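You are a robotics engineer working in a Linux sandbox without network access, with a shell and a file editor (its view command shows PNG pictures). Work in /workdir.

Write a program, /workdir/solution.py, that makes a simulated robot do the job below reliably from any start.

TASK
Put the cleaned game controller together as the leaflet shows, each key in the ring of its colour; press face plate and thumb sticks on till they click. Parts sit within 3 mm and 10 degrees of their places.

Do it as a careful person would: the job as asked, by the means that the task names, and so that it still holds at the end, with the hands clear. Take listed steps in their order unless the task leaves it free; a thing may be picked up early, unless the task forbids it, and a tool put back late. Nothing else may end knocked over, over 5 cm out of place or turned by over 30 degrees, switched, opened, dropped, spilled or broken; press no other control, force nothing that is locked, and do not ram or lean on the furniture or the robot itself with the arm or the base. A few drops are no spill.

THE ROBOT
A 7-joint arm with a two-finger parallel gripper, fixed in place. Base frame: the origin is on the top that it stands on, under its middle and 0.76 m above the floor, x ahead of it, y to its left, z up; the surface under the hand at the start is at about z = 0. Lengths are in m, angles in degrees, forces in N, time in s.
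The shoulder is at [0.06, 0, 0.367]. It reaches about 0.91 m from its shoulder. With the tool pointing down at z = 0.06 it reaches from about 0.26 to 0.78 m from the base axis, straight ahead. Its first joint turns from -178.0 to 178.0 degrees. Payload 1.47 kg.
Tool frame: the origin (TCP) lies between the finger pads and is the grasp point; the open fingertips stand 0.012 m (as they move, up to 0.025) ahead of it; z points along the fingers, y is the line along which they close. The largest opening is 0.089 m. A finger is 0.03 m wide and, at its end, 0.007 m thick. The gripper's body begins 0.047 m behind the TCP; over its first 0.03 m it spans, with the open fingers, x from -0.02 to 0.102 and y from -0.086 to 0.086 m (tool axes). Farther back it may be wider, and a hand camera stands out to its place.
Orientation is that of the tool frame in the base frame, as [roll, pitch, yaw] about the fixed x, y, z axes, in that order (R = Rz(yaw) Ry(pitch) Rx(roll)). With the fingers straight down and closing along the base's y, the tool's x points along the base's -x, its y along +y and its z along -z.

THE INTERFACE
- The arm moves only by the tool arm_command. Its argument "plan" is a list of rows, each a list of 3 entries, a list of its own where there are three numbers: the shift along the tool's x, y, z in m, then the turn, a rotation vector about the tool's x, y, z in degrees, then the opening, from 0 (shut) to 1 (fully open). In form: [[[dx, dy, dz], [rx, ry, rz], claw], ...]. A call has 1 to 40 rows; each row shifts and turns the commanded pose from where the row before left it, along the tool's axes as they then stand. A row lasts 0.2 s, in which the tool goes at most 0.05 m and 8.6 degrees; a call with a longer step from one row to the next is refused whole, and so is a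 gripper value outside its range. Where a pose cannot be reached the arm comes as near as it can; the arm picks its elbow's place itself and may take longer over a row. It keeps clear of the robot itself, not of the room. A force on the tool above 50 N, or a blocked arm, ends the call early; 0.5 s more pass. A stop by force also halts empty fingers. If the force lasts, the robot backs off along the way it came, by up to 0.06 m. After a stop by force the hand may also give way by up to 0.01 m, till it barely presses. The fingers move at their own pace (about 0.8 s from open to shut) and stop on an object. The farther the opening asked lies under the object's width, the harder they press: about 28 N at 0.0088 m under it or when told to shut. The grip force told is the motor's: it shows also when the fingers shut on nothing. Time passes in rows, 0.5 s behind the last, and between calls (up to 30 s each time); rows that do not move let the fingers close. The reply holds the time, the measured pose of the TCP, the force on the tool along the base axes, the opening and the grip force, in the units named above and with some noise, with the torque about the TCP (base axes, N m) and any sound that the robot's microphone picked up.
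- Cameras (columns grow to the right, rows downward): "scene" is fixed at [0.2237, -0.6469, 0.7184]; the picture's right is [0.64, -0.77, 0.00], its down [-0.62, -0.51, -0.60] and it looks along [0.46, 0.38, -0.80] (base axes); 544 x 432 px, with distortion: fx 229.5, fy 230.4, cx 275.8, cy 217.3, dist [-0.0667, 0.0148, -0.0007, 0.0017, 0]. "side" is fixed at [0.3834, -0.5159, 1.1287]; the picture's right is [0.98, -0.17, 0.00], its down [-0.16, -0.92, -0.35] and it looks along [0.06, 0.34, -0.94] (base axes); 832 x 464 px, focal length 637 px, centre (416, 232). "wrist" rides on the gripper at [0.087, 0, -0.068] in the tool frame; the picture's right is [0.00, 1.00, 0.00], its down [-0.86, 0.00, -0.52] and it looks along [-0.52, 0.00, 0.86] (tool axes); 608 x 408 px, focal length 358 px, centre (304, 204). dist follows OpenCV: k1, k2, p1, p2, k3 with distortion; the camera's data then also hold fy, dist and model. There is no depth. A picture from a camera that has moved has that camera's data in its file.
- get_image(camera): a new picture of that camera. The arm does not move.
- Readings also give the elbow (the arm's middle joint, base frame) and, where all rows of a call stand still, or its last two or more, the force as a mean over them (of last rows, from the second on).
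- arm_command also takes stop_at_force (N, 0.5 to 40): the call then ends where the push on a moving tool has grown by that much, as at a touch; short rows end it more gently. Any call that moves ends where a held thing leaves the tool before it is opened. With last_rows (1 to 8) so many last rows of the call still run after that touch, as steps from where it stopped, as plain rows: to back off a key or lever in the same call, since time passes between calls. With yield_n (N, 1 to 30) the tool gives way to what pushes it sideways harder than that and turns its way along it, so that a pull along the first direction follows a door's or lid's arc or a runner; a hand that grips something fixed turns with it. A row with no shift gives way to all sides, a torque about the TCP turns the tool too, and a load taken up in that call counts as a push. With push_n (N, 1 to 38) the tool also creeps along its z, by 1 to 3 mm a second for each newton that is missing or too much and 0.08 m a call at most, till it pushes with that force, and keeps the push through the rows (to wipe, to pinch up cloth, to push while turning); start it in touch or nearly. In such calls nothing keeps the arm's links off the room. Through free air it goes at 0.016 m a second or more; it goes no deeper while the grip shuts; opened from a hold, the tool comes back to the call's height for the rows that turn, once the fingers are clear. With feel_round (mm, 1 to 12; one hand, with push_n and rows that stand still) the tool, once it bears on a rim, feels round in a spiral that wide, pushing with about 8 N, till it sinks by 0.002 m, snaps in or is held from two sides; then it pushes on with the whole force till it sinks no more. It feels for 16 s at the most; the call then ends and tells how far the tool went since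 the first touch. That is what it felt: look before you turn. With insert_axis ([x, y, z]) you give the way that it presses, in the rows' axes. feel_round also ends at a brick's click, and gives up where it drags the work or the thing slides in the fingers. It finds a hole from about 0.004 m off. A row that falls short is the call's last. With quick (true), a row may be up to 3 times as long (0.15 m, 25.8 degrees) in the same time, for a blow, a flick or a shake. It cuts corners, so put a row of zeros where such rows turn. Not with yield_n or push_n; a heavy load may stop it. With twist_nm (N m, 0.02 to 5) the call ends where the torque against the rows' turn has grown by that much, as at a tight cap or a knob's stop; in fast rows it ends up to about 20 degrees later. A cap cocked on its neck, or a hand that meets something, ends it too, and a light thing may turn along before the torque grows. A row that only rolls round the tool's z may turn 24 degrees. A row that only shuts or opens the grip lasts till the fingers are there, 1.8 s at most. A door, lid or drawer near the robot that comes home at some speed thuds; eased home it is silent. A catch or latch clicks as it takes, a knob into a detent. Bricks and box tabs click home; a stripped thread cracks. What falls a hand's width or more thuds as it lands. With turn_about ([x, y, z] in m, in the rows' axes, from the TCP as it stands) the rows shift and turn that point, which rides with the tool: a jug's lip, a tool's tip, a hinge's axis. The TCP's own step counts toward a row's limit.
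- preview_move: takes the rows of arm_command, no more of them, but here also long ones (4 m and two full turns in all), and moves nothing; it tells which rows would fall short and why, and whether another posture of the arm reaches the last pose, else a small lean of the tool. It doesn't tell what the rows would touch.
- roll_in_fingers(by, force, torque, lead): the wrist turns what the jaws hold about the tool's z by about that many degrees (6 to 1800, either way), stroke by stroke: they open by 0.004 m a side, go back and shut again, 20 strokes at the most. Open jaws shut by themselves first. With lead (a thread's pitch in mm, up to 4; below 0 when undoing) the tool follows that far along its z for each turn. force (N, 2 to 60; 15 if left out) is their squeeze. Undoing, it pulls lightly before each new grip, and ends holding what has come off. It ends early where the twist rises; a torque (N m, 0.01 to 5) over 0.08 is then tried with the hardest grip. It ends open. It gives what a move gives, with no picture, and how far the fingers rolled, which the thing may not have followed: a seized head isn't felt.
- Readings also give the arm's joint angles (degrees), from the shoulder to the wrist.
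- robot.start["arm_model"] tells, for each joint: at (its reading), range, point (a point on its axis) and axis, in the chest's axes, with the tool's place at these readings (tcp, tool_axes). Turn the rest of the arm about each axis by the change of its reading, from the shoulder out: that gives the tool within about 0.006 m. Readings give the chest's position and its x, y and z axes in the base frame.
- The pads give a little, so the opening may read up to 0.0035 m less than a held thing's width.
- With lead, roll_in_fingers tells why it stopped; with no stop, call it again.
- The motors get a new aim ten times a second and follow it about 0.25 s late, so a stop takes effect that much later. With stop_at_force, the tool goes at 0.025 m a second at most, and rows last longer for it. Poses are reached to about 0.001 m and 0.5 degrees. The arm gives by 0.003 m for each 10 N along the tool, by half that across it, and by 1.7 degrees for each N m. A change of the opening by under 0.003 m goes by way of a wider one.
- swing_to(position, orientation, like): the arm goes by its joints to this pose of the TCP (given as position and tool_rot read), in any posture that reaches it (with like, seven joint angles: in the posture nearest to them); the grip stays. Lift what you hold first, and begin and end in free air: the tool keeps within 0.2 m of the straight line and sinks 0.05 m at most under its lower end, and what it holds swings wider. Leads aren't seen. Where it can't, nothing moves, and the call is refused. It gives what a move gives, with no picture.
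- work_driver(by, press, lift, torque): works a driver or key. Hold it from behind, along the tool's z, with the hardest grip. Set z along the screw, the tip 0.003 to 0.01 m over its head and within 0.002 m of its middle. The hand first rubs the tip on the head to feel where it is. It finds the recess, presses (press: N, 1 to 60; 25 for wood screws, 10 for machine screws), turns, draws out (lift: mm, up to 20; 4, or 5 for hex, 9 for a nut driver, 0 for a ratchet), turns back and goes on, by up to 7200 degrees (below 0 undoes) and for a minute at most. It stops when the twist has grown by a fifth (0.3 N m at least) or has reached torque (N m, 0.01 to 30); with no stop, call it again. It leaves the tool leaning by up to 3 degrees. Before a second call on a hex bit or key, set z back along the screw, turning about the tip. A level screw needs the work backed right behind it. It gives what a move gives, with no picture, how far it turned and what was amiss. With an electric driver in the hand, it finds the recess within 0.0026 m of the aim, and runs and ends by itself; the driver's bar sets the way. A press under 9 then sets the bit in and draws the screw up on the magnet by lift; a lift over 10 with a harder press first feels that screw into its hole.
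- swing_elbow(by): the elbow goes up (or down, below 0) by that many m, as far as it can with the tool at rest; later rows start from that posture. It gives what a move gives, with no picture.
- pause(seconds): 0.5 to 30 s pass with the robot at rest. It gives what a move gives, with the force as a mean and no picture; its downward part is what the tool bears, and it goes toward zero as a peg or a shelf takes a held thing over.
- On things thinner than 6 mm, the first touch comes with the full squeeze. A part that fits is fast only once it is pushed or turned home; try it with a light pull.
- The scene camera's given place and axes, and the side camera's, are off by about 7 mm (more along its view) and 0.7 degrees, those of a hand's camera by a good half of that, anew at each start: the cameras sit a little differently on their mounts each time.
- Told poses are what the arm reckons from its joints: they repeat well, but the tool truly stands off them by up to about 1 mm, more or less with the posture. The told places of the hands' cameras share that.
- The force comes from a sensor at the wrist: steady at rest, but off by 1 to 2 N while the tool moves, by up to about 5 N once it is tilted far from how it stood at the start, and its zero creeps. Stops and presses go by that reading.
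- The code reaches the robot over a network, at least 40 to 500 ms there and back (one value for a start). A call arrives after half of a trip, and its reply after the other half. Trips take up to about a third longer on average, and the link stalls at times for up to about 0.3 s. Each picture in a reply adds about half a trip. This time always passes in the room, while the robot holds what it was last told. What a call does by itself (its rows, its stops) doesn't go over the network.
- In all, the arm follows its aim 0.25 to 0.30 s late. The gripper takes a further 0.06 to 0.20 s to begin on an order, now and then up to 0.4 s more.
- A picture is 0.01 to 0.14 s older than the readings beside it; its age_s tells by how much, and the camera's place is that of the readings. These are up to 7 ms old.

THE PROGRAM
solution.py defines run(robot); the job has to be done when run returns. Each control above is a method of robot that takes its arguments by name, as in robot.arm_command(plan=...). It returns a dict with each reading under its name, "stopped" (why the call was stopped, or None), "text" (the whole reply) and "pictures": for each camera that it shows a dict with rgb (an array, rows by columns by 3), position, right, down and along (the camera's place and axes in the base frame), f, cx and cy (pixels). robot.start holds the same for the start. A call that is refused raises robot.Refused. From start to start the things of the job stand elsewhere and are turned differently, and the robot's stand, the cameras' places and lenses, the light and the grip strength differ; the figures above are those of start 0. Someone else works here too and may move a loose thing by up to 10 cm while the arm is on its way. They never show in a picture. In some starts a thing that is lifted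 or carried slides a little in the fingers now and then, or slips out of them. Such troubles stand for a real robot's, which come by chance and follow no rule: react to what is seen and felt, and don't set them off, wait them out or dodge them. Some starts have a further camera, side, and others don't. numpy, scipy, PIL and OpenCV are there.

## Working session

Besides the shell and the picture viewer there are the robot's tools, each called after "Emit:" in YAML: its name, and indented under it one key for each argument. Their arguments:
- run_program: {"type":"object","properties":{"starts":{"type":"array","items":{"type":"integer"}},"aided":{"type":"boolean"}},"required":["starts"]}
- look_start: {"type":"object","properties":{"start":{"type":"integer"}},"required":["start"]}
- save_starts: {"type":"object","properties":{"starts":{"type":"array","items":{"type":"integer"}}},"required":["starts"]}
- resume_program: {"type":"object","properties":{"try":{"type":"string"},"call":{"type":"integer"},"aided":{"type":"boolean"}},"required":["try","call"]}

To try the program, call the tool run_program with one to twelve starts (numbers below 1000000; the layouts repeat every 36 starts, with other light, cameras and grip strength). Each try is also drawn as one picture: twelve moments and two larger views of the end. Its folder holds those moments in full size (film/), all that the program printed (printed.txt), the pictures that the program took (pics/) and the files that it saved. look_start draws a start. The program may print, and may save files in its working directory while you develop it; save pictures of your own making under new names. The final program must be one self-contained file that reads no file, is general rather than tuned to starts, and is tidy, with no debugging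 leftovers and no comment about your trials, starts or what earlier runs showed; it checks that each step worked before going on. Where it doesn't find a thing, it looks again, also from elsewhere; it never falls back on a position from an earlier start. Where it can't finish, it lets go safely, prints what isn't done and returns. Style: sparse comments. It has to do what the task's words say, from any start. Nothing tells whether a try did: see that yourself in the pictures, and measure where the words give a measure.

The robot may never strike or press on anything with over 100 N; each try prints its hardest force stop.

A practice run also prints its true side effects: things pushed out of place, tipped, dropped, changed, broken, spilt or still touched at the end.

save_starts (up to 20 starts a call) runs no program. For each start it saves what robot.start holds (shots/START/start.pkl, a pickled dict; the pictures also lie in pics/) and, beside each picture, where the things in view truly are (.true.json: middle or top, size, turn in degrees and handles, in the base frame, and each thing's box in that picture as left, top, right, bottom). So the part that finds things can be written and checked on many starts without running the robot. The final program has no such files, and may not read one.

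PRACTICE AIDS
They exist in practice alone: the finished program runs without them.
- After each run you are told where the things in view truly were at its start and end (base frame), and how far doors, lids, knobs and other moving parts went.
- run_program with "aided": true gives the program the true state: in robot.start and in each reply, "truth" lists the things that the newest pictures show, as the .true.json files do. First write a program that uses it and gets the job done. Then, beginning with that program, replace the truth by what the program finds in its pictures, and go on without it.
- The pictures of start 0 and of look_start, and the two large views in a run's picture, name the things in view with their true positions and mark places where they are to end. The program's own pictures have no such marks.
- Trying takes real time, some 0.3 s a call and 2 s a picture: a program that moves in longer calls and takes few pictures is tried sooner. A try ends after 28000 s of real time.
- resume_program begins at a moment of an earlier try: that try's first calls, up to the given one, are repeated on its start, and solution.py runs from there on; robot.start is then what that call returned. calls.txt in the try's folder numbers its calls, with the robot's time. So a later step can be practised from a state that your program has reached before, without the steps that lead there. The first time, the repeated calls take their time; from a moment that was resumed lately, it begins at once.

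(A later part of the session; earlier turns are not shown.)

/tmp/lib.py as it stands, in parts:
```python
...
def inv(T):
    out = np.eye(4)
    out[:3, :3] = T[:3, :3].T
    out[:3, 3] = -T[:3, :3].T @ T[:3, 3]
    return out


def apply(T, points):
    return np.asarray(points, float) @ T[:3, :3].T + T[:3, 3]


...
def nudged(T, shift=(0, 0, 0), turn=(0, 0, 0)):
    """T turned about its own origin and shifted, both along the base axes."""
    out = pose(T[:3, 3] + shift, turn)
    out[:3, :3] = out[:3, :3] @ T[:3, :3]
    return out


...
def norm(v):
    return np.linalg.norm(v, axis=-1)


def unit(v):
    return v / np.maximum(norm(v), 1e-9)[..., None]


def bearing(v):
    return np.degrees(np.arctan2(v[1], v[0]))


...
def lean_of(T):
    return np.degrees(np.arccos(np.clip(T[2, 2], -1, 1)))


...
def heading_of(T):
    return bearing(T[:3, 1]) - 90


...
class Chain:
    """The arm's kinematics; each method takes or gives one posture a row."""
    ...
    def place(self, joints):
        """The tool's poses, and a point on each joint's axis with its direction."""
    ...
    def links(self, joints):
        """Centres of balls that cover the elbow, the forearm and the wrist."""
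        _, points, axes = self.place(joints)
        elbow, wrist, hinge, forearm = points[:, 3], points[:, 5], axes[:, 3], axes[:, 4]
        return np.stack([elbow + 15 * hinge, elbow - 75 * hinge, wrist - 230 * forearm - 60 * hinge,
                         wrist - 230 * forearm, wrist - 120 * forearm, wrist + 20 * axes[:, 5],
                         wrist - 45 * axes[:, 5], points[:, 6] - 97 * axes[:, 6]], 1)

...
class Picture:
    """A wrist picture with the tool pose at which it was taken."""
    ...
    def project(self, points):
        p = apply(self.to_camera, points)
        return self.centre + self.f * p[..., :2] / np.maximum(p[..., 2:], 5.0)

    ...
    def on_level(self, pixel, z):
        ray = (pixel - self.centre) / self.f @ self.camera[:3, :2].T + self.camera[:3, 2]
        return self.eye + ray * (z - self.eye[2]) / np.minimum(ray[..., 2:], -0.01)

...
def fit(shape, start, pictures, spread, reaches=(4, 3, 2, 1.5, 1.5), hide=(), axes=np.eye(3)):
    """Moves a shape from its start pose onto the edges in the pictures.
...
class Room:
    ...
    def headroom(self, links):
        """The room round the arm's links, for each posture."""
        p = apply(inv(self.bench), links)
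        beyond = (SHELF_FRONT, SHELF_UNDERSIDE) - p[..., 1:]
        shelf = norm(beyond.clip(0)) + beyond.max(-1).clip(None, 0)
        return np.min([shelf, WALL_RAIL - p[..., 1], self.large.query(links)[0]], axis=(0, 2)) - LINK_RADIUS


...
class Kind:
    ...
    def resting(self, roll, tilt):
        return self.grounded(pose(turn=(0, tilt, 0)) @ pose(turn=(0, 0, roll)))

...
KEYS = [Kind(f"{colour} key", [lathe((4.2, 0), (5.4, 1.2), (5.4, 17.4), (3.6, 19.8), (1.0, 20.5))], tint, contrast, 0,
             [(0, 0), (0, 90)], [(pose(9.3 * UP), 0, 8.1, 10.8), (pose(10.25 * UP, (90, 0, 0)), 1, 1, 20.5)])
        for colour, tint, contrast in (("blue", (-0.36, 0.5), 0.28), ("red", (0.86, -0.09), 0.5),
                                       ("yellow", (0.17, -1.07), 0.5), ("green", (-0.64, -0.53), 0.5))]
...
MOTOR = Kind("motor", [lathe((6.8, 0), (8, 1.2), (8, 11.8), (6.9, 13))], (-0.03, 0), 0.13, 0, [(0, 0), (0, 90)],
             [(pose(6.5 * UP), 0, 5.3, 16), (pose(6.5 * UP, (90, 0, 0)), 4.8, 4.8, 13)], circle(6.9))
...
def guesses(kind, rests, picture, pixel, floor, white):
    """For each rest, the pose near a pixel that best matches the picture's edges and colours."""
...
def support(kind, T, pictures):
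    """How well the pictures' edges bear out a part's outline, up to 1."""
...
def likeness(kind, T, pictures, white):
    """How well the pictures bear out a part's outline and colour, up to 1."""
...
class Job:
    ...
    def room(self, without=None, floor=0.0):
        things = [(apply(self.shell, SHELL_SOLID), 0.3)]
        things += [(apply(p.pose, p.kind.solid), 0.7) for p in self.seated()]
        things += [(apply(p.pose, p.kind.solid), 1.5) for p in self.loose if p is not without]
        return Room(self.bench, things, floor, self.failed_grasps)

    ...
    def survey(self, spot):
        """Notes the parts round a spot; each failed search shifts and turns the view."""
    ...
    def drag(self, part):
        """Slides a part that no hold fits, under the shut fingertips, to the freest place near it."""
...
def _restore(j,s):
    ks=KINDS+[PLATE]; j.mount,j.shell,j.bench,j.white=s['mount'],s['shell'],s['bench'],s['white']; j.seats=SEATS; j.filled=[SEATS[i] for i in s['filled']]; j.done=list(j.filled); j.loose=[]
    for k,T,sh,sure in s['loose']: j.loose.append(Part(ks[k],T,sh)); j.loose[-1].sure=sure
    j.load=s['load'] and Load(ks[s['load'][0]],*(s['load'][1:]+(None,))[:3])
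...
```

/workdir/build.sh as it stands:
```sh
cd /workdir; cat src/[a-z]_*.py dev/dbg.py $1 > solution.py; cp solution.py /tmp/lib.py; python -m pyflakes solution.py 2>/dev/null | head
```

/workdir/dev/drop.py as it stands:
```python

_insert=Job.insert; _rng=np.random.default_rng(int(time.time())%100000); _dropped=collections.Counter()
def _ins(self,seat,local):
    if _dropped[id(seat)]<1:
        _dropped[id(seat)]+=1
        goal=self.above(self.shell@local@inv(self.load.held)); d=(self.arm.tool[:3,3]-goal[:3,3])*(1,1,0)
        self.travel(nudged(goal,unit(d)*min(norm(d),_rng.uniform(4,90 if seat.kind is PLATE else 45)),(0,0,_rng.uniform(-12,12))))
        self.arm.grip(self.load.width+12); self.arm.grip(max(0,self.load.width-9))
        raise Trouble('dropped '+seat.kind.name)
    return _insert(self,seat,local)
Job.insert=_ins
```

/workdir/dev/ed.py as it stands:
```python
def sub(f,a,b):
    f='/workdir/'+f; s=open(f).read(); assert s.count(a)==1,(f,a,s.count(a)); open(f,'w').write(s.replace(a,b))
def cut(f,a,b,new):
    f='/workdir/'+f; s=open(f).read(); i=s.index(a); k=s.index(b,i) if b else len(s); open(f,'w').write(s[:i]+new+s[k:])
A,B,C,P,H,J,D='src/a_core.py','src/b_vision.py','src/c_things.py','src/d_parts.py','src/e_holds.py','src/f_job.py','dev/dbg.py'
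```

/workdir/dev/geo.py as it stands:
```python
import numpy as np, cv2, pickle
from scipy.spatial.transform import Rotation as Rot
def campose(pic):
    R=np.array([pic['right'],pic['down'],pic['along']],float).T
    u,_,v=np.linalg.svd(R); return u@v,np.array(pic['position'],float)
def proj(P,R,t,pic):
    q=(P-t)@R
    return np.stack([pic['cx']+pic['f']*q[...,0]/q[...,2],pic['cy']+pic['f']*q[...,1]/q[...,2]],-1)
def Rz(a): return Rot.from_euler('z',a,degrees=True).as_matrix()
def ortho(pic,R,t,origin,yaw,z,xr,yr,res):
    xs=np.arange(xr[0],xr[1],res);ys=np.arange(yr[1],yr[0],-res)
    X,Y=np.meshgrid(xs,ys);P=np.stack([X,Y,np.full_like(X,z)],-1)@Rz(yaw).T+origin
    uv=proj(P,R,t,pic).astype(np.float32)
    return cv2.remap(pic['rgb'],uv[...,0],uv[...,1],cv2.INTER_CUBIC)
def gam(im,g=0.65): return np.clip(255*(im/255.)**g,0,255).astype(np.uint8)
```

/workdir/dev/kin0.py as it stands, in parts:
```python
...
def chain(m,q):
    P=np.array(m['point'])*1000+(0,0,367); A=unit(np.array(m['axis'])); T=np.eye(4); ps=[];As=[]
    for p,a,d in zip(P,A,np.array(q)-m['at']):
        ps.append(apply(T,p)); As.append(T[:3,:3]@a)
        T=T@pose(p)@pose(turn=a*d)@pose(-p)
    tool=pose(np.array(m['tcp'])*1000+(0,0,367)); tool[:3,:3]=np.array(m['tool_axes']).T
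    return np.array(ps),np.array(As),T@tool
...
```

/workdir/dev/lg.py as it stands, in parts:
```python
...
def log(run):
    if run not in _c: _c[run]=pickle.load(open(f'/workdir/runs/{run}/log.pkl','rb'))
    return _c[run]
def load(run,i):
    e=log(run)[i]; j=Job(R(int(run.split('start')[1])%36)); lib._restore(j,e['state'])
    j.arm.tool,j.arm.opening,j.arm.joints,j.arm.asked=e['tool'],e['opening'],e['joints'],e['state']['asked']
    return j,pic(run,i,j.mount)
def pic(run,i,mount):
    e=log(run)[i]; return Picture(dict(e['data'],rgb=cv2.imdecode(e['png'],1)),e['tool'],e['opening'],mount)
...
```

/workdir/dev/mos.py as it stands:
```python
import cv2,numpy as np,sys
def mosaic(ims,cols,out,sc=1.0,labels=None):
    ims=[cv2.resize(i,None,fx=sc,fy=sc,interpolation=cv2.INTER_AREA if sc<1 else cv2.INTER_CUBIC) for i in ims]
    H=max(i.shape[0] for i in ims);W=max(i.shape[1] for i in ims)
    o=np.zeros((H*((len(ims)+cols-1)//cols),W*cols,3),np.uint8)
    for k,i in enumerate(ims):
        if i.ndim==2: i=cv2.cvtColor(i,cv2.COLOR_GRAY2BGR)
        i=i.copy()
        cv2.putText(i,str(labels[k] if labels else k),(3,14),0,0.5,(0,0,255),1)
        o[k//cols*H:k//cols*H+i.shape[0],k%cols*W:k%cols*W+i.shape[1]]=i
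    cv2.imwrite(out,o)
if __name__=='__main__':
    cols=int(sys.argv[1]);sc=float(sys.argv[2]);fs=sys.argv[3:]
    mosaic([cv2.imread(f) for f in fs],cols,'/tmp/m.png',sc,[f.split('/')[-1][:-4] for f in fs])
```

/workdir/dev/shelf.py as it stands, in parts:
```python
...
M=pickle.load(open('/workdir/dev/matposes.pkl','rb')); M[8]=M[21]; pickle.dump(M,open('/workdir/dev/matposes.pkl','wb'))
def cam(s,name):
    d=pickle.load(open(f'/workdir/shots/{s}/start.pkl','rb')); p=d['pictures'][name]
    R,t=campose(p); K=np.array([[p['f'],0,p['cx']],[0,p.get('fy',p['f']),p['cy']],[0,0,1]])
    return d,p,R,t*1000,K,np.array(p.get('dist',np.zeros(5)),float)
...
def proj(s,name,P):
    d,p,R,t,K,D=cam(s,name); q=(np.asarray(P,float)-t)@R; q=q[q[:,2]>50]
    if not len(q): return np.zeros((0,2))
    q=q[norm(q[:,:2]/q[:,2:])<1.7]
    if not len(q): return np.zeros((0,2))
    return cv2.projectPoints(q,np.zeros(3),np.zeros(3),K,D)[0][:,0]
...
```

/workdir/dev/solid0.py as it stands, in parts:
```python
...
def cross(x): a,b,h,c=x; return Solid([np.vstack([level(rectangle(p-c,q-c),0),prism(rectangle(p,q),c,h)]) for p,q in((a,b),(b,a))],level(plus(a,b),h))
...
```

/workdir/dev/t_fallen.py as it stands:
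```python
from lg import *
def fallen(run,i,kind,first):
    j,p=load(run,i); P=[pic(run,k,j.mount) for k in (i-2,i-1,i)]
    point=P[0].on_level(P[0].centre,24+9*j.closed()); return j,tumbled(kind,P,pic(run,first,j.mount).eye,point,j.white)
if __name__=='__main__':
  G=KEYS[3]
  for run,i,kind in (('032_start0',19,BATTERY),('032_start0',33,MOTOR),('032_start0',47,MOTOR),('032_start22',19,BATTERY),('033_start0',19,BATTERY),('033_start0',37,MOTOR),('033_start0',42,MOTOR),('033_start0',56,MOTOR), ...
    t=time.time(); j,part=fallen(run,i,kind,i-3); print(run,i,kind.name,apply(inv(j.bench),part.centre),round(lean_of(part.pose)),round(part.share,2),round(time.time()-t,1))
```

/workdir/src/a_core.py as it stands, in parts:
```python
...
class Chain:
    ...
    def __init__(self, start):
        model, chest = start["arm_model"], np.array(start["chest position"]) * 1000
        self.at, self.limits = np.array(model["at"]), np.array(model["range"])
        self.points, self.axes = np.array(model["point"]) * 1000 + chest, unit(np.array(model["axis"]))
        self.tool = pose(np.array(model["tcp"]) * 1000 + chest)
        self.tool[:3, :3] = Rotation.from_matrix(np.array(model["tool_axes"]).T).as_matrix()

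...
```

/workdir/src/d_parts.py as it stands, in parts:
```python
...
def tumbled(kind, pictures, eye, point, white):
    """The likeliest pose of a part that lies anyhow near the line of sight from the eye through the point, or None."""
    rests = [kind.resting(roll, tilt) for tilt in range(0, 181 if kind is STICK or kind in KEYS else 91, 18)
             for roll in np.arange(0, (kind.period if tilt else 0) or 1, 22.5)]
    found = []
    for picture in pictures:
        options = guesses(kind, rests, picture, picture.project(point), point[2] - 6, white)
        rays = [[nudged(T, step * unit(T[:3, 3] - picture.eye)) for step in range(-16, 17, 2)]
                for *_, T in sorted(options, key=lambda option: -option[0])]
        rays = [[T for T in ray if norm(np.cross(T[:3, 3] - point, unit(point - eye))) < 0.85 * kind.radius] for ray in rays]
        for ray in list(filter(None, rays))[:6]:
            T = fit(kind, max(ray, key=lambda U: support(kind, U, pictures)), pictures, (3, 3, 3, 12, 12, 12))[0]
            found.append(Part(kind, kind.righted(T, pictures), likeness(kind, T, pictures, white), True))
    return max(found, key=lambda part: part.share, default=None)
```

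View /tmp/m.png

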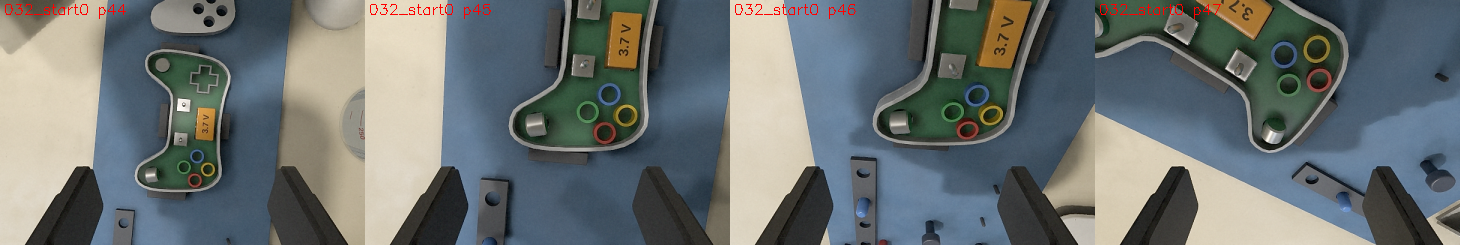

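```bash
cd /workdir/dev; cat > t1.py <<'EOF'
from lg import *
run,i,kind='032_start0',47,MOTOR
j,p=load(run,i); P=[pic(run,k,j.mount) for k in (i-2,i-1,i)]; point=P[0].on_level(P[0].centre,24); eye=pic(run,44,j.mount).eye
B=inv(j.bench); print(apply(B,point))
rests=[kind.resting(0,t) for t in range(0,91,18)]
for picture in P:
    for m,_,r,T in guesses(kind,rests,picture,picture.project(point),point[2]-6,j.white):
        ray=[nudged(T, step * unit(T[:3, 3] - picture.eye)) for step in range(-16, 17, 2)]
        U=max(ray,key=lambda U:support(kind,U,P)); F=fit(kind,U,P,(3,3,3,12,12,12))[0]
        print(round(m,2),round(lean_of(r)),apply(B,U[:3,3]),round(norm(np.cross(U[:3,3]-point,unit(point-eye))),1),apply(B,F[:3,3]),round(lean_of(F)),round(likeness(kind,F,P,j.white),2))
EOF
python t1.py
```

```text
[ 60.2 -21.   17.5]
1.01 0 [ 63.4 -29.7  14.1] 8.5 [ 61.8 -28.6  16.2] 6 0.45
0.97 18 [ 63.8 -31.8  11.9] 10.3 [ 63.2 -31.   13.1] 12 0.36
0.93 36 [ 61.3 -26.6  20.8] 6.1 [ 61.5 -26.8  19.6] 29 0.34
0.9 54 [ 64.7 -29.2  19.1] 9.5 [ 64.5 -29.7  19.1] 50 0.27
0.89 72 [ 63.7 -31.7  12.8] 10.4 [ 63.2 -31.1  13.5] 70 0.35
1.17 90 [ 63.4 -29.7  13.6] 8.5 [ 62.6 -29.4  15.2] 91 0.58
0.89 0 [ 62.  -30.4  19.7] 9.7 [ 61.9 -30.5  21.5] 7 0.28
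0.93 18 [ 64.  -29.5  16.4] 8.9 [ 62.1 -29.   15.5] 10 0.45
0.99 36 [ 64.4 -29.5  15.7] 8.9 [ 62.4 -28.7  16. ] 22 0.43
0.97 54 [ 61.2 -31.3  21.1] 10.6 [ 60.3 -31.1  22.6] 56 0.3
0.96 72 [ 63.5 -31.4  17.4] 10.7 [ 63.6 -30.6  17.5] 75 0.28
1.08 90 [ 63.  -29.5  16.1] 8.6 [ 62.6 -29.4  15.1] 89 0.62
0.79 0 [ 60.7 -28.6  16.4] 7.4 [ 61.9 -28.6  16.2] 7 0.46
0.88 18 [ 61.5 -28.   16.5] 6.9 [ 61.8 -28.6  16.2] 10 0.46
0.88 36 [ 58.7 -32.1  22.4] 11.5 [ 58.3 -31.9  23.7] 35 0.28
0.87 54 [ 56.4 -26.3  32.5] 6.7 [ 56.3 -25.9  33.5] 55 0.22
0.88 72 [ 59.5 -31.6  22.4] 11.0 [ 58.6 -31.6  23.6] 69 0.3
0.84 90 [ 59.4 -31.3  24.4] 10.9 [ 59.9 -31.3  24. ] 82 0.33
```

```bash
cd /workdir/dev; python - <<'EOF'
from ed import *
sub(P,'< 0.85 * kind.radius]','< kind.radius + 2]')
EOF
cd ..; sh build.sh; cd dev; python t_fallen.py | tail -18
cat > t2.py <<'EOF'
from lg import *
from t_fallen import fallen
j,part=fallen('033_start0',179,KEYS[3],176); j.loose.append(part)
j.arm.grip=lambda o:None; j.arm.opening=0; j.travel=lambda T:print('travel',heading_of(T)-bearing(j.bench[:3,0])); j.arm.straight=lambda *a,**k:None; j.arm.push=lambda *a:None; j.rise=lambda:None
t=time.time(); j.drag(part); print(time.time()-t)
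EOF
python t2.py; ls; grep -n "" ../runs/033_start0/calls.txt | awk -F: '{print $2}' | sed -n 762,772p
```

```text
032_start0 47 motor [ 62.6 -29.4  15.1] 89 0.62 1.3
032_start22 19 battery [ 2.8 31.7 20.2] 143 0.8 8.1
033_start0 19 battery [43.6 22.4 23.5] 1 0.8 7.9
033_start0 37 motor [-63.  -27.9  15.5] 42 0.65 1.2
033_start0 42 motor [-63.2 -27.1  15.2] 52 0.61 1.2
033_start0 56 motor [ 63.5 -35.8  17.9] 1 0.63 1.3
033_start0 70 cross key [-24.1  26.3  25.5] 90 0.6 4.1
033_start0 102 blue key [40.2 17.8 26.6] 178 0.7 1.5
033_start0 116 blue key [107.6 -40.9  10.5] 1 0.73 1.4
033_start0 148 yellow key [120.8  11.3   6. ] 90 0.88 1.4
033_start0 160 yellow key [87.7 -3.7 20.2] 1 0.82 1.4
033_start0 174 green key [ 59.6 -11.6  17.6] 91 0.62 1.3
033_start0 179 green key [ 60.2 -11.8  18.2] 92 0.66 1.3
033_start0 183 green key [ 60.3 -12.   17.6] 90 0.61 1.3
033_start0 188 green key [ 60.2 -11.9  17.7] 91 0.65 1.3
033_start0 192 green key [ 60.1 -11.8  18.2] 91 0.65 1.3
033_start0 197 green key [ 61.  -11.9  17.8] 92 0.61 1.2
033_start0 202 green key [ 60.6 -11.7  18.1] 93 0.66 1.2
travel -14.968284841327929
drag [ 60.9 -11.6  23.4] [-9. -0.  0.] 0.10113541872916694 0.10319772361698418
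0.3297536373138428
collect.py
colours.py
data.py
dbg.py
drop.py
e1.py
ed.py
explore_lib.py
fallen.py
fit1.py
fit2.py
fit3.py
fit4.py
flip.py
geo.py
handfit.py
kin0.py
kin1.py
layouts.py
leaf.py
lg.py
links.py
matposes.pkl
matposes.py
mos.py
moves.txt
shelf.py
solid0.py
src_v0
t1.py
t2.py
t_det.py
t_fallen.py
t_hold.py
t_lay.py
t_mat.py
t_plan.py
t_print.py
t_prof.py
t_rec.py
t_rows.py
t_settle.py
t_show.py
t_sits.py
t_v.py
t_well.py
t_why.py
x.py
x1.py
x2.py
x3.py
x4.py
x5.py
762 1506.3 s arm_command
763 1509.3 s swing_to
764 1510.8 s arm_command
765 1512.2 s arm_command
766 1513.6 s arm_command
767 1515.0 s arm_command
768 1517.0 s arm_command
769 1520.3 s swing_to
770 1523.6 s swing_to
771 1523.6 s get_image
772 1525.1 s swing_to
```

```bash
cd /workdir; cat > dev/mkresume.py <<'EOF'
# mkresume.py RUN STATE_PIC OVERVIEW_PIC LOST_EXPR  -> /tmp/resume.py
import sys,pickle,base64
run,i,o,lost=sys.argv[1],int(sys.argv[2]),int(sys.argv[3]),sys.argv[4]
L=pickle.load(open(f'/workdir/runs/{run}/log.pkl','rb')); st=pickle.load(open(f'/workdir/shots/{int(run.split("start")[1])%36}/start.pkl','rb'))
blob=base64.b64encode(pickle.dumps((L[i]['state'],L[o],{k:st[k] for k in ('arm_model','chest position')}))).decode()
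open('/tmp/resume.py','w').write(f'''
import base64
_S,_O,_M=pickle.loads(base64.b64decode("{blob}"))
_ci=Chain.__init__
Chain.__init__=lambda self,start:_ci(self,start if 'arm_model' in start else _M)
def _prep(j):
    _restore(j,_S); j.lost={lost}; j.overview=Picture(dict(_O['data'],rgb=cv2.imdecode(_O['png'],1)),_O['tool'],_O['opening'],j.mount)
Job.prepare=_prep
_f=Job.fill; _skip=set(_S['filled'])
def _ff(j,seat):
    k=j.seats.index(seat)
    if k in _skip: return _skip.discard(k)
    return _f(j,seat)
Job.fill=_ff
''')
EOF
grep -n "rings" runs/033_start0/notes.txt; python - <<'EOF'
import pickle
L=pickle.load(open('/workdir/runs/033_start0/log.pkl','rb'))
for i in range(164,173): print(i,L[i]['state']['filled'],round(L[i]['state']['time']),L[i]['tool'][:3,3].round(),[x[0] for x in L[i]['state']['loose']])
EOF
```

```text
1:  31 p6 rings [1.7 0.1 2.3 2.4]
164 [0, 1, 2, 3, 4, 5] 1459 [401.  52.  74.] [8, 7, 5, 7, 3]
165 [0, 1, 2, 3, 4, 5] 1470 [417. -16.  82.] [8, 7, 5, 7, 3]
166 [0, 1, 2, 3, 4, 5, 6] 1480 [404. -30.  86.] [8, 7, 5, 7, 3]
167 [0, 1, 2, 3, 4, 5, 6] 1484 [336. -46. 163.] [8, 7, 5, 7, 3]
168 [0, 1, 2, 3, 4, 5, 6] 1487 [ 402. -346.  103.] [8, 7, 5, 7, 3]
169 [0, 1, 2, 3, 4, 5, 6] 1490 [ 421. -306.   97.] [8, 7, 5, 7, 3]
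170 [0, 1, 2, 3, 4, 5, 6] 1499 [ 418. -329.   74.] [8, 7, 5, 7]
171 [0, 1, 2, 3, 4, 5, 6] 1524 [336. -46. 163.] [8, 7, 5, 7]
172 [0, 1, 2, 3, 4, 5, 6] 1525 [374. -87.  76.] [8, 7, 5, 7]
```

```bash
cd /workdir; python dev/mkresume.py 033_start0 171 167 'KEYS[3]'; (cat /tmp/resume.py dev/drop.py; echo '_dropped[id(SEATS[7])]=1') > /tmp/extra.py; sh build.sh /tmp/extra.py
```

```text
(no output)
```

Emit:
resume_program:
  try: "033_start0"
  call: 768

```text
start 0: the program ran to its end; ended at 2011 s after 178 calls; force stops 0; side effects: pressed on job shelves with the arm or base; picture: runs/034_start0/film.png
truly, at the start (base frame, m): rumble motor middle [0.274, -0.212, 0.007], turned -74.0 degrees; rumble motor middle [0.434, -0.219, 0.013], turned -41.0 degrees; orange battery middle [0.52, -0.173, 0.013], turned 45.0 degrees; yellow push key middle [0.442, -0.338, 0.01], turned 103.0 degrees; red push key middle [0.491, -0.209, 0.016], turned -60.0 degrees; green push key middle [0.413, -0.319, 0.01], turned -33.0 degrees; blue push key middle [0.423, -0.168, 0.016], turned -45.0 degrees; cross key middle [0.474, -0.256, 0.016], turned 115.0 degrees; face plate middle [0.22, 0.117, 0.011], turned -45.0 degrees; thumb stick middle [0.571, -0.125, 0.018], turned 170.0 degrees; thumb stick middle [0.498, -0.144, 0.018], turned 75.0 degrees; controller shell middle [0.349, -0.011, 0.022], turned -45.0 degrees; blue work mat middle [0.354, -0.007, 0.008], turned -45.0 degrees; kitchen scale tare button middle [0.675, -0.11, 0.019], slid to -0.0 (shut 0.0, open 0.002); measuring jug middle [0.516, 0.163, 0.073], turned -35.0 degrees; kitchen scale middle [0.697, -0.01, 0.009], turned -45.0 degrees
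truly, at the end (base frame, m): 
truly, parts that move: kitchen scale tare button slides from 0 (shut) to 2 (open) mm: -0 at the start, -0 to -0 on the way, -0 at the end; right bench drawer slides from 0 (shut) to 310 (open) mm: 0 at the start, 0 to 0 on the way, 0 at the end; left bench drawer slides from 0 (shut) to 310 (open) mm: 0 at the start, 0 to 0 on the way, 0 at the end
the fingers cannot get at the green key on the shell
the fingers cannot get at the green key on the shell
no green key is in sight
no green key is in sight
the arm was blocked (forearm on something outside); the comman
stopped in row 4: the arm was blocked (forearm on something ou
stopped in row 4: the arm was blocked (forearm on something ou
stopped in row 4: the arm was blocked (forearm on something ou
Stopped: stopped in row 4: the arm was blocked (forearm on something outside); the commanded pose is now the measured one. Not in place: green key, face plate, thumb stick, thumb stick.
filled 7 clicks 0 cpu 284
```

```bash
cd /workdir; cut -c1-190 runs/034_start0/notes.txt; grep -n -i "blocked" runs/034_start0/moves.txt | head; tail -22 runs/034_start0/moves.txt; sed -n '/^15[6-9]/p' runs/034_start0/moves.txt | head -30
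```

```text
1529 p0 changes [92.1 65.9 58.1 53.8 24.2 9.8 9.7 7.9 7.5 6.3 5.4]
1536 p3 fallen green key [85.2 28.9 7.7] 117.59 0.00
1542 p6 fallen green key [51.3 28.9 13.3] 141.18 0.59
1542 p6 shell [ 0.5 0.9 -0.3 -0.7] 0.90
1542 p6 TROUBLE the fingers cannot get at the green key on the shell
1577 p7 changes [92.8 66.3 58.5 52.8 24.6 10.3 6.2 6.2 5.7 5.5]
1584 p10 fallen green key [85.4 28.6 7.0] 114.35 0.00
1591 p13 fallen green key [54.8 33.8 11.0] 133.96 0.47
1591 p13 shell [ 0.8 1.4 -0.1 -0.7] 0.90
1591 p13 TROUBLE the fingers cannot get at the green key on the shell
1627 p14 changes [93.2 66.1 58.3 53.7 24.4 10.5 8.7 7.6 6.4 6.4 6.4]
1634 p17 fallen green key [85.5 27.5 10.9] 121.11 0.00
1641 p20 fallen green key [54.8 34.7 14.9] 109.24 0.39
1650 p23 fallen green key [54.1 7.9 22.1] 49.94 0.33
1762 p36 TROUBLE no green key is in sight
1876 p49 TROUBLE no green key is in sight
1998 p59 TROUBLE the arm was blocked (forearm on something outside); the commanded pose is now the measured one
2001 p59 TROUBLE stopped in row 4: the arm was blocked (forearm on something outside); the commanded pose is now the measured one
2004 p59 TROUBLE stopped in row 4: the arm was blocked (forearm on something outside); the commanded pose is now the measured one
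2006 p59 TROUBLE stopped in row 4: the arm was blocked (forearm on something outside); the commanded pose is now the measured one
108:1998.5 [-35.1 103.8 188.5] t25 w88.8 F[ 1.3  1.  -0.3]  the arm was blocked (forearm on something outside)
110:2001.0 [-37.5 100.2 189.4] t26 w88.8 F[ 0.6 -0.4 -0.1]  stopped in row 4: the arm was blocked (forearm on 
112:2003.5 [-42.5  94.3 190.2] t27 w88.8 F[ 0.6 -0.1 -0.2]  stopped in row 4: the arm was blocked (forearm on 
114:2006.0 [-45.9  90.4 191.4] t28 w88.8 F[ 0.6  0.3 -0.2]  stopped in row 4: the arm was blocked (forearm on 
116:2008.4 [-50.5  85.1 192.7] t30 w88.8 F[0.1 0.6 0.2]  stopped in row 4: the arm was blocked (forearm on 
118:2011.3 [-55.2  78.9 193.7] t31 w88.8 F[ 0.4  0.1 -0.1]  stopped in row 4: the arm was blocked (forearm on 
1944.4 [182.5  12.3 198.9] t31 w88.8 F[ 0.1  0.  -0.1]  
1954.7 [ 382.6 -136.8  199.5] t31 w88.8 F[ 0.4 -0.1  0.2]  
1960.9 [ 295.6 -189.   211.1] t31 w88.8 F[ 0.4 -0.2  0. ]  
1962.3 [ 162.6 -227.9  198.8] t31 w88.8 F[0.4 0.1 0.5]  
1967.5 [ -47.7 -117.6  198.7] t31 w88.8 F[ 0.1 -0.1 -0.2]  
1975.9 [-74.8 -35.7 211. ] t-14 w88.8 F[-0.2 -0.2  0.3]  
1978.7 [-126.2   21.1  211.4] t-11 w88.8 F[ 0.4 -0.2 -0.2]  
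1981.5 [-186.8   52.   198.1] t31 w88.8 F[ 0.2 -0.1  0.1]  
1994.1 [-143.4   86.9  209. ] t18 w88.8 F[ 0.  -0.6 -0.8]  
1995.4 [-90.4 104.9 212.1] t8 w88.8 F[ 0.1 -0.3 -0.4]  
1996.9 [-36.3 106.8 203.6] t0 w88.8 F[-0.1 -0.1 -0.3]  
1998.5 [-35.1 103.8 188.5] t25 w88.8 F[ 1.3  1.  -0.3]  the arm was blocked (forearm on something outside)
1999.7 [-33.9 105.2 188.4] t24 w88.8 F[ 0.1 -0.3  0. ]  
2001.0 [-37.5 100.2 189.4] t26 w88.8 F[ 0.6 -0.4 -0.1]  stopped in row 4: the arm was blocked (forearm on 
2002.2 [-37.4 100.5 189.4] t26 w88.8 F[ 0.3 -0.4 -0.1]  
2003.5 [-42.5  94.3 190.2] t27 w88.8 F[ 0.6 -0.1 -0.2]  stopped in row 4: the arm was blocked (forearm on 
2004.7 [-42.5  94.2 190.2] t27 w88.8 F[ 0.3 -0.3 -0.2]  
2006.0 [-45.9  90.4 191.4] t28 w88.8 F[ 0.6  0.3 -0.2]  stopped in row 4: the arm was blocked (forearm on 
2007.1 [-46.1  90.3 191.3] t28 w88.8 F[ 0.1 -0.3 -0.3]  
2008.4 [-50.5  85.1 192.7] t30 w88.8 F[0.1 0.6 0.2]  stopped in row 4: the arm was blocked (forearm on 
2009.7 [-50.5  85.4 192.6] t30 w88.8 F[ 0.4 -0.2  0.3]  
2011.3 [-55.2  78.9 193.7] t31 w88.8 F[ 0.4  0.1 -0.1]  stopped in row 4: the arm was blocked (forearm on 
1571.9 [54.2 25.4 78.9] t0 w88.8 F[ 0.2 -0.4 -0.5]  
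1573.4 [54.6 25.3 93.4] t0 w88.8 F[-0.1 -0.5 -0.4]  
1574.6 [54.4 25.3 93.2] t0 w88.8 F[-0.1 -0.5 -0.4]  
1576.0 [ 40.5 -33.2 121.5] t11 w88.8 F[ 0.2 -0.4 -0.7]  
1577.3 [ 15.  -34.8 156.7] t31 w88.8 F[ 0.6 -0.3 -0.9]  
1579.1 [95.  -4.6 69.6] t25 w88.8 F[ 0.6 -0.3 -0.5]  
1580.8 [86.6 -8.9 69.7] t10 w88.8 F[ 0.3 -0.1 -0.6]  
1582.3 [86.  19.1 79.3] t-0 w88.8 F[ 0.1 -0.4 -0.3]  
1584.4 [90.3 25.8 79.2] t0 w88.8 F[ 0.2 -0.2 -0.4]  
1587.1 [84.4 27.5 69.8] t25 w88.8 F[ 0.  -0.4  0.3]  
1588.7 [59.5 31.8 78.5] t0 w88.8 F[ 0.4 -0.5 -0.6]  
1590.8 [55.3 25.1 79.1] t-0 w88.8 F[ 0.  -0.3 -0.9]  
```

View /workdir/runs/034_start0/film.png

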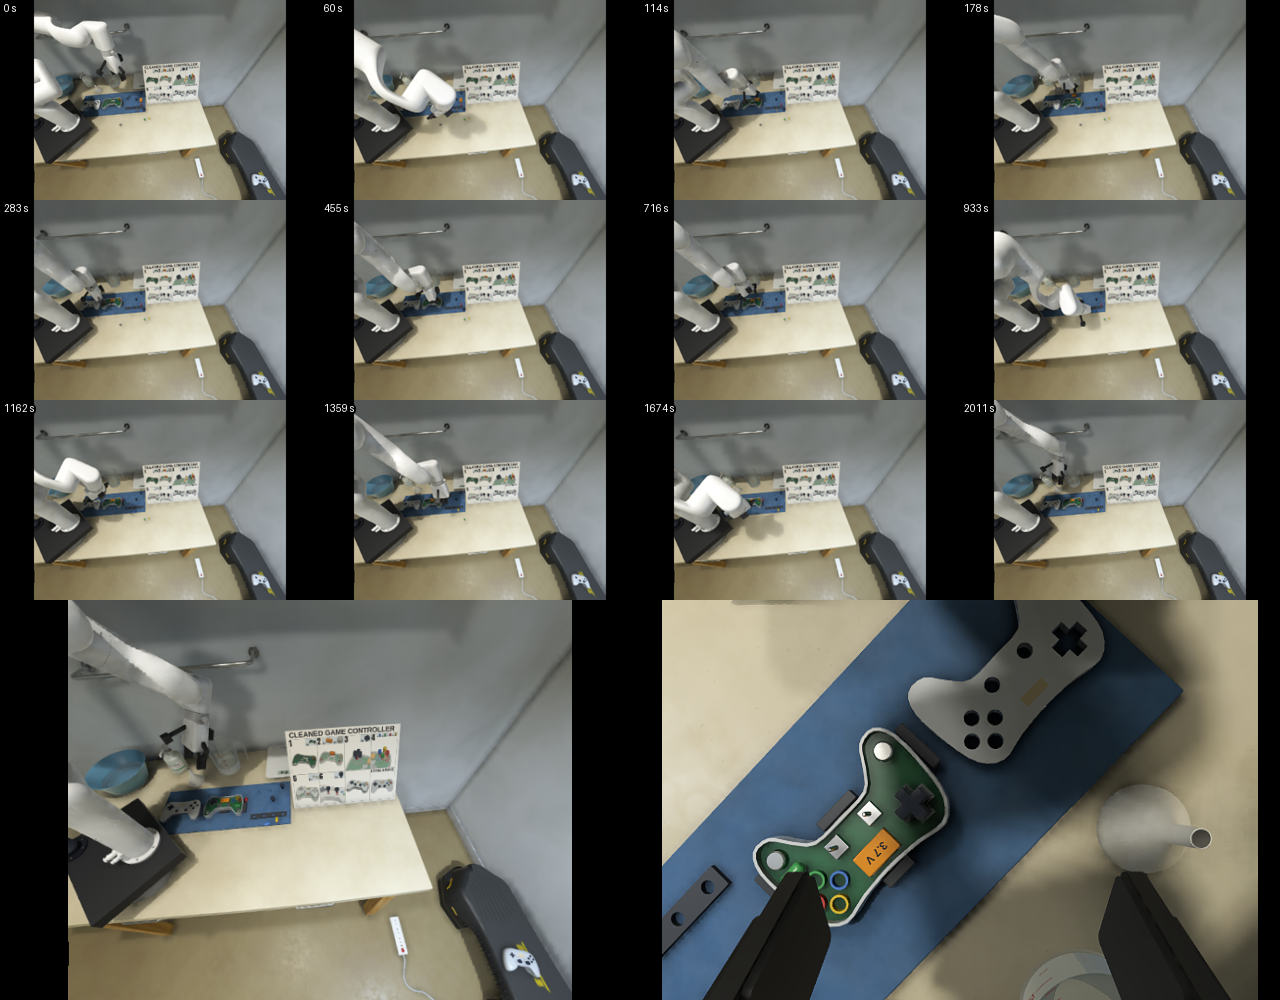

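```bash
cd /workdir; ls runs/034_start0 runs/034_start0/film; tail -20 runs/034_start0/calls.txt; cat dev/shelf.py | head -50; cat dev/links.py | head -40; python - <<'EOF'
import pickle
L=pickle.load(open('/workdir/runs/034_start0/log.pkl','rb'))
for e in L[-3:]: print(e['joints'],e['state']['time'])
EOF
```

```text
runs/034_start0:
calls.txt
film
film.png
log.pkl
moves.txt
notes.txt
pics
printed.txt
solution.py

runs/034_start0/film:
00_0s.png
01_60s.png
02_114s.png
03_178s.png
04_283s.png
05_455s.png
06_716s.png
07_933s.png
08_1162s.png
09_1359s.png
10_1674s.png
11_2011s.png
927 1967.5 s swing_to
928 1967.6 s get_image
929 1975.9 s swing_to
930 1978.7 s swing_to
931 1981.5 s swing_to
932 1981.6 s get_image
933 1994.1 s swing_to
934 1995.4 s swing_to
935 1996.9 s swing_to
936 1998.5 s swing_to
937 1999.7 s arm_command
938 2001.0 s arm_command
939 2002.2 s arm_command
940 2003.5 s arm_command
941 2004.7 s arm_command
942 2006.0 s arm_command
943 2007.1 s arm_command
944 2008.4 s arm_command
945 2009.7 s arm_command
946 2011.3 s arm_command
import sys; sys.path[:0]=['/tmp','/workdir/dev']
from lib import *
from geo import campose
import pickle
M=pickle.load(open('/workdir/dev/matposes.pkl','rb')); M[8]=M[21]; pickle.dump(M,open('/workdir/dev/matposes.pkl','wb'))
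def cam(s,name):
    d=pickle.load(open(f'/workdir/shots/{s}/start.pkl','rb')); p=d['pictures'][name]
    R,t=campose(p); K=np.array([[p['f'],0,p['cx']],[0,p.get('fy',p['f']),p['cy']],[0,0,1]])
    return d,p,R,t*1000,K,np.array(p.get('dist',np.zeros(5)),float)
def ray(s,name,px,frame=True):
    d,p,R,t,K,D=cam(s,name); x=cv2.undistortPoints(np.array([[px]],float),K,D)[0,0]
    T=inv(nudged(M[s],(0,0,-6))) if frame else np.eye(4); return apply(T,t),T[:3,:3]@R@unit(np.r_[x,1])
def tri(obs,frame=True):
    rs=[ray(*o,frame) for o in obs]; A=sum(np.eye(3)-np.outer(d,d) for _,d in rs); b=sum((np.eye(3)-np.outer(d,d))@o for o,d in rs)
    P=np.linalg.solve(A,b); return P.round(),[round(norm(np.cross(P-o,d)),1) for o,d in rs]
def proj(s,name,P):
    d,p,R,t,K,D=cam(s,name); q=(np.asarray(P,float)-t)@R; q=q[q[:,2]>50]
    if not len(q): return np.zeros((0,2))
    q=q[norm(q[:,:2]/q[:,2:])<1.7]
    if not len(q): return np.zeros((0,2))
    return cv2.projectPoints(q,np.zeros(3),np.zeros(3),K,D)[0][:,0]
if __name__=='__main__':
    print('right front',tri([(9,'scene',(423.8,162.5)),(3,'scene',(129.2,75.2)),(25,'scene',(90.3,28.3))]))
    print('right back',tri([(9,'scene',(374.4,159)),(3,'scene',(17.2,73.2))]))
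    print('board',tri([(9,'scene',(421.8,152.4)),(3,'scene',(128.7,64.6))]))
    P,_=tri([(9,'scene',(423.8,162.5)),(3,'scene',(129.2,75.2)),(25,'scene',(90.3,28.3))])
    o,d=ray(9,'scene',(36.3,169)); print('left front',o+d*(P[1]-o[1])/d[1])
    o,d=ray(3,'scene',((1830-1078)/1.982,715/1.982),False); print('pole',o+d*(105-o[2])/d[2])
import sys; sys.path[:0]=['/tmp','/workdir/dev']
from shelf import *
from mos import mosaic
ims=[]
for s,name in ((9,'scene'),(3,'scene'),(0,'side'),(2,'side'),(20,'side'),(12,'side')):
    d,p,R,t,K,D=cam(s,name); m=d['arm_model']; P=np.array(m['point'])*1000+(0,0,367); A=np.array(m['axis'])
    im=cv2.resize(p['rgb'][...,::-1],None,fx=1.5,fy=1.5)
    def sph(c,r,col=(0,0,255)):
        u=unit(np.cross(c-t,UP)); v=unit(np.cross(u,c-t)); pts=c+circle(r,n=40)@np.array([u,v])
        q=proj(s,name,pts)
        if len(q)==40: cv2.polylines(im,[np.round((q+.5)*1.5-.5).astype(np.int32)],True,col,1)
    sph(P[3]+A[3]*85,48); sph(P[3]-A[3]*40,48,(0,255,0)); sph(P[3],5)
    w=P[5]; fa=A[4]
    sph(w-fa*170,50,(255,0,0)); sph(w-fa*200+A[3]*50,50,(255,0,0))
    sph(w+A[5]*40,48); sph(w-A[5]*40,48,(0,255,0)); sph(w,5)
    fl=P[6]-A[6]*((P[6]-w)@A[6]); sph(fl,48,(255,255,0))
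    if s==9: print(P,A,m['tcp'],m['at'])
    ims.append(im)
mosaic(ims,2,'/tmp/m.png',0.8)
[-43.6   6.9   7.4 131.2 -28.5  64.5 143.8] 1962.3
[-13.3 -21.6   8.4 159.9 -10.   70.3 161.6] 1967.5
[ 105.7  -18.9  -72.8  144.8   -8.    71.2 -154.6] 1981.5
```

```bash
cd /workdir/dev; cat > t1.py <<'EOF'
from lg import *
j,p=load('034_start0',59); j.searches=2
B=inv(j.bench)
def swing(joints):
    first,legs=j.arm.joints,int(np.abs(joints-j.arm.joints)[:6].max()/45)+1
    for like in np.linspace(first,joints,legs+1)[1:]:
        T=j.arm.chain.place(like[None])[0][0]; print('leg',like,apply(B,T[:3,3]))
    way=np.linspace(first,joints,25); L=j.arm.chain.links(way)
    for q,l in zip(way[-9:],L[-9:]): print(j.room().headroom(l[None]),apply(B,l)[[0,1,2,3,4]].round().tolist())
    j.arm.joints=joints
j.arm.swing=swing
class Stop(Exception): pass
def st(): raise Stop
j.picture=st
try: j.survey((-80,120))
except Stop: pass
EOF
python t1.py; cat t_plan.py | head -20; cp ../runs/034_start0/film/11_2011s.png /tmp/a.png; python -c "
import cv2; a=cv2.imread('/tmp/a.png'); print(a.shape)"
```

```text
leg [  75.4  -16.6  -48.5  146.8   -5.3   61.1 -158.8] [-143.5   86.8  209.3]
leg [  45.2  -14.2  -24.3  148.9   -2.7   51.1 -163. ] [-91.1 105.  212. ]
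leg [  14.9  -11.9   -0.   150.9   -0.    41.  -167.2] [-37.1 106.2 203.5]
[53.] [[-205.0, -216.0, 658.0], [-123.0, -252.0, 649.0], [-86.0, -122.0, 623.0], [-140.0, -98.0, 630.0], [-117.0, -25.0, 551.0]]
[52.8] [[-209.0, -215.0, 658.0], [-127.0, -252.0, 650.0], [-88.0, -123.0, 624.0], [-142.0, -98.0, 629.0], [-117.0, -26.0, 550.0]]
[52.6] [[-213.0, -213.0, 658.0], [-131.0, -251.0, 651.0], [-90.0, -123.0, 625.0], [-144.0, -97.0, 629.0], [-117.0, -26.0, 550.0]]
[52.3] [[-216.0, -211.0, 658.0], [-136.0, -250.0, 653.0], [-92.0, -123.0, 625.0], [-146.0, -97.0, 628.0], [-117.0, -27.0, 548.0]]
[52.] [[-220.0, -208.0, 658.0], [-139.0, -249.0, 654.0], [-94.0, -123.0, 625.0], [-147.0, -96.0, 628.0], [-117.0, -27.0, 547.0]]
[51.6] [[-223.0, -206.0, 658.0], [-143.0, -248.0, 655.0], [-96.0, -122.0, 625.0], [-149.0, -94.0, 627.0], [-117.0, -27.0, 546.0]]
[51.3] [[-226.0, -203.0, 658.0], [-146.0, -246.0, 656.0], [-97.0, -122.0, 625.0], [-150.0, -93.0, 626.0], [-116.0, -27.0, 544.0]]
[50.9] [[-228.0, -200.0, 658.0], [-150.0, -244.0, 657.0], [-98.0, -121.0, 624.0], [-150.0, -92.0, 625.0], [-115.0, -28.0, 543.0]]
[50.6] [[-230.0, -197.0, 658.0], [-152.0, -242.0, 658.0], [-99.0, -120.0, 624.0], [-151.0, -90.0, 624.0], [-115.0, -28.0, 541.0]]
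leg [  -3.8   15.8   15.4  118.5    3.3   76.5 -167.2] [-26.5 124.3 198.5]
[25.] [[-175.0, -120.0, 646.0], [-99.0, -168.0, 644.0], [-40.0, -47.0, 618.0], [-91.0, -14.0, 619.0], [-51.0, 51.0, 540.0]]
[26.2] [[-171.0, -116.0, 644.0], [-95.0, -164.0, 642.0], [-36.0, -43.0, 616.0], [-86.0, -11.0, 618.0], [-47.0, 55.0, 539.0]]
[27.5] [[-166.0, -112.0, 642.0], [-90.0, -161.0, 640.0], [-31.0, -40.0, 615.0], [-82.0, -7.0, 616.0], [-42.0, 59.0, 538.0]]
[28.9] [[-162.0, -109.0, 640.0], [-86.0, -158.0, 637.0], [-26.0, -36.0, 613.0], [-77.0, -4.0, 615.0], [-37.0, 63.0, 537.0]]
[30.4] [[-157.0, -105.0, 639.0], [-82.0, -155.0, 635.0], [-22.0, -33.0, 611.0], [-72.0, -0.0, 614.0], [-32.0, 67.0, 536.0]]
[32.] [[-152.0, -102.0, 636.0], [-77.0, -152.0, 632.0], [-17.0, -30.0, 609.0], [-67.0, 3.0, 612.0], [-27.0, 70.0, 535.0]]
[30.4] [[-147.0, -99.0, 634.0], [-73.0, -149.0, 629.0], [-12.0, -27.0, 607.0], [-62.0, 6.0, 610.0], [-22.0, 74.0, 534.0]]
[27.2] [[-143.0, -96.0, 632.0], [-68.0, -146.0, 626.0], [-7.0, -25.0, 605.0], [-57.0, 9.0, 609.0], [-17.0, 77.0, 532.0]]
[24.2] [[-138.0, -93.0, 630.0], [-63.0, -143.0, 623.0], [-2.0, -22.0, 602.0], [-51.0, 11.0, 607.0], [-12.0, 80.0, 531.0]]
import sys; sys.path[:0]=['/tmp','/workdir/dev']
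from lib import *
import pickle,time
M=pickle.load(open('/workdir/dev/matposes.pkl','rb'))
np.set_printoptions(suppress=True,precision=0,linewidth=200)
class R:
    class Refused(Exception): pass
    def __init__(s,n): s.start=pickle.load(open(f'/workdir/shots/{n}/start.pkl','rb')); s.n=0; s.mx=np.zeros(7)
    def swing_to(s,position,orientation,like):
        s.n+=1; s.mx=np.maximum(s.mx,np.abs(like)); return {'position':position,'tool_rot':orientation,'joint angles':like,'width':0.0888,'stopped':None}
for s in [] if __name__!="__main__" else map(int,sys.argv[1:]) if sys.argv[1:] else range(36):
    r=R(s); j=Job(r); j.picture=lambda:None; j.bench=j.shell=M[s]; t=time.time(); out=[]
    todo=[((0,0,0),280,None,20)]+[((0,0,18),d,azimuth(M[s])+h,tl) for h,d,tl in [(70, 230, OVERHEAD), (80, 160, 0), (150, 160, 0), (190, 170, 25), (230, 160, 0), (300, 160, 0)]]
    todo+=[((*xy,0),300,None,OVERHEAD) for xy in ((-140,10),(20,-170),(240,-170),(190,40))]+[((*xy,0),150,None,25) for xy in ((-182,0),(260,80),(350,-100),(0,-250),(116,192),(-200,-80))]
    for p,d,h,tl in todo:
        n=r.n
        try: j.look(apply(M[s],p),d,h,tl); out.append('%d/%d'%(r.n-n,np.degrees(np.arctan2(j.arm.tool[2,0],-j.arm.tool[2,2]))+.5))
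        except Trouble as e: out.append(str(e))
    print(s,' '.join(out),round(time.time()-t,1),r.mx)
(400, 640, 3)
```

```bash
cd /workdir/dev; cat > t1.py <<'EOF'
from shelf import *
from mos import mosaic
ims=[];ls=[]
for s in range(36):
    d,p,R,t,K,D=cam(s,'scene'); 
    pts=apply(M[s],[(x,y,694) for x in np.arange(-400,401,50) for y in (-18,100,250)])
    q=proj(s,'scene',pts); h,w=p['rgb'].shape[:2]
    n=((q>0)&(q<(w,h))).all(1).sum() if len(q) else 0
    print(s,n,apply(inv(M[s]),t).round(),end='; ')
    if n>10: ims.append(np.uint8(255*(p['rgb'][...,::-1]/255)**0.6)); ls.append(str(s))
mosaic(ims[:6],3,'/tmp/m.png',0.95,ls[:6])
EOF
python t1.py
```

```text
0 0 [ 361. -538.  712.]; 1 0 [ 228. -358.  549.]; 2 0 [ 336. -460.  554.]; 3 26 [-617.   96.  547.]; 4 0 [ 209. -586.  554.]; 5 0 [ -14. -603.  721.]; 6 0 [ 434. -461.  554.]; 7 0 [ 277. -309.  713.]; 8 23 [ 136. -707.  552.]; 9 51 [  -4. -931.  718.]; 10 47 [-822.  207.  553.]; 11 0 [ 254. -480.  551.]; 12 0 [ 377. -307.  538.]; 13 0 [ 327. -309.  550.]; 14 0 [-724.  203.  562.]; 15 0 [-181. -783.  555.]; 16 0 [ 310. -538.  710.]; 17 0 [ 359. -537.  555.]; 18 0 [ 242. -185.  544.]; 19 51 [ 191. -656.  713.]; 20 0 [ 138. -708.  554.]; 21 42 [  37. -601.  712.]; 22 5 [ 305. -541.  710.]; 23 0 [ 102. -431.  546.]; 24 0 [ 229. -305.  554.]; 25 2 [-718.   96.  551.]; 26 0 [ 228. -356.  552.]; 27 0 [ 239. -707.  551.]; 28 0 [ 133. -601.  551.]; 29 1 [ 255. -490.  554.]; 30 0 [ 153. -481.  711.]; 31 0 [  34. -600.  563.]; 32 0 [  87. -708.  715.]; 33 0 [ 184. -658.  709.]; 34 51 [-821.  205.  565.]; 35 0 [ 279. -261.  708.]; 
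```

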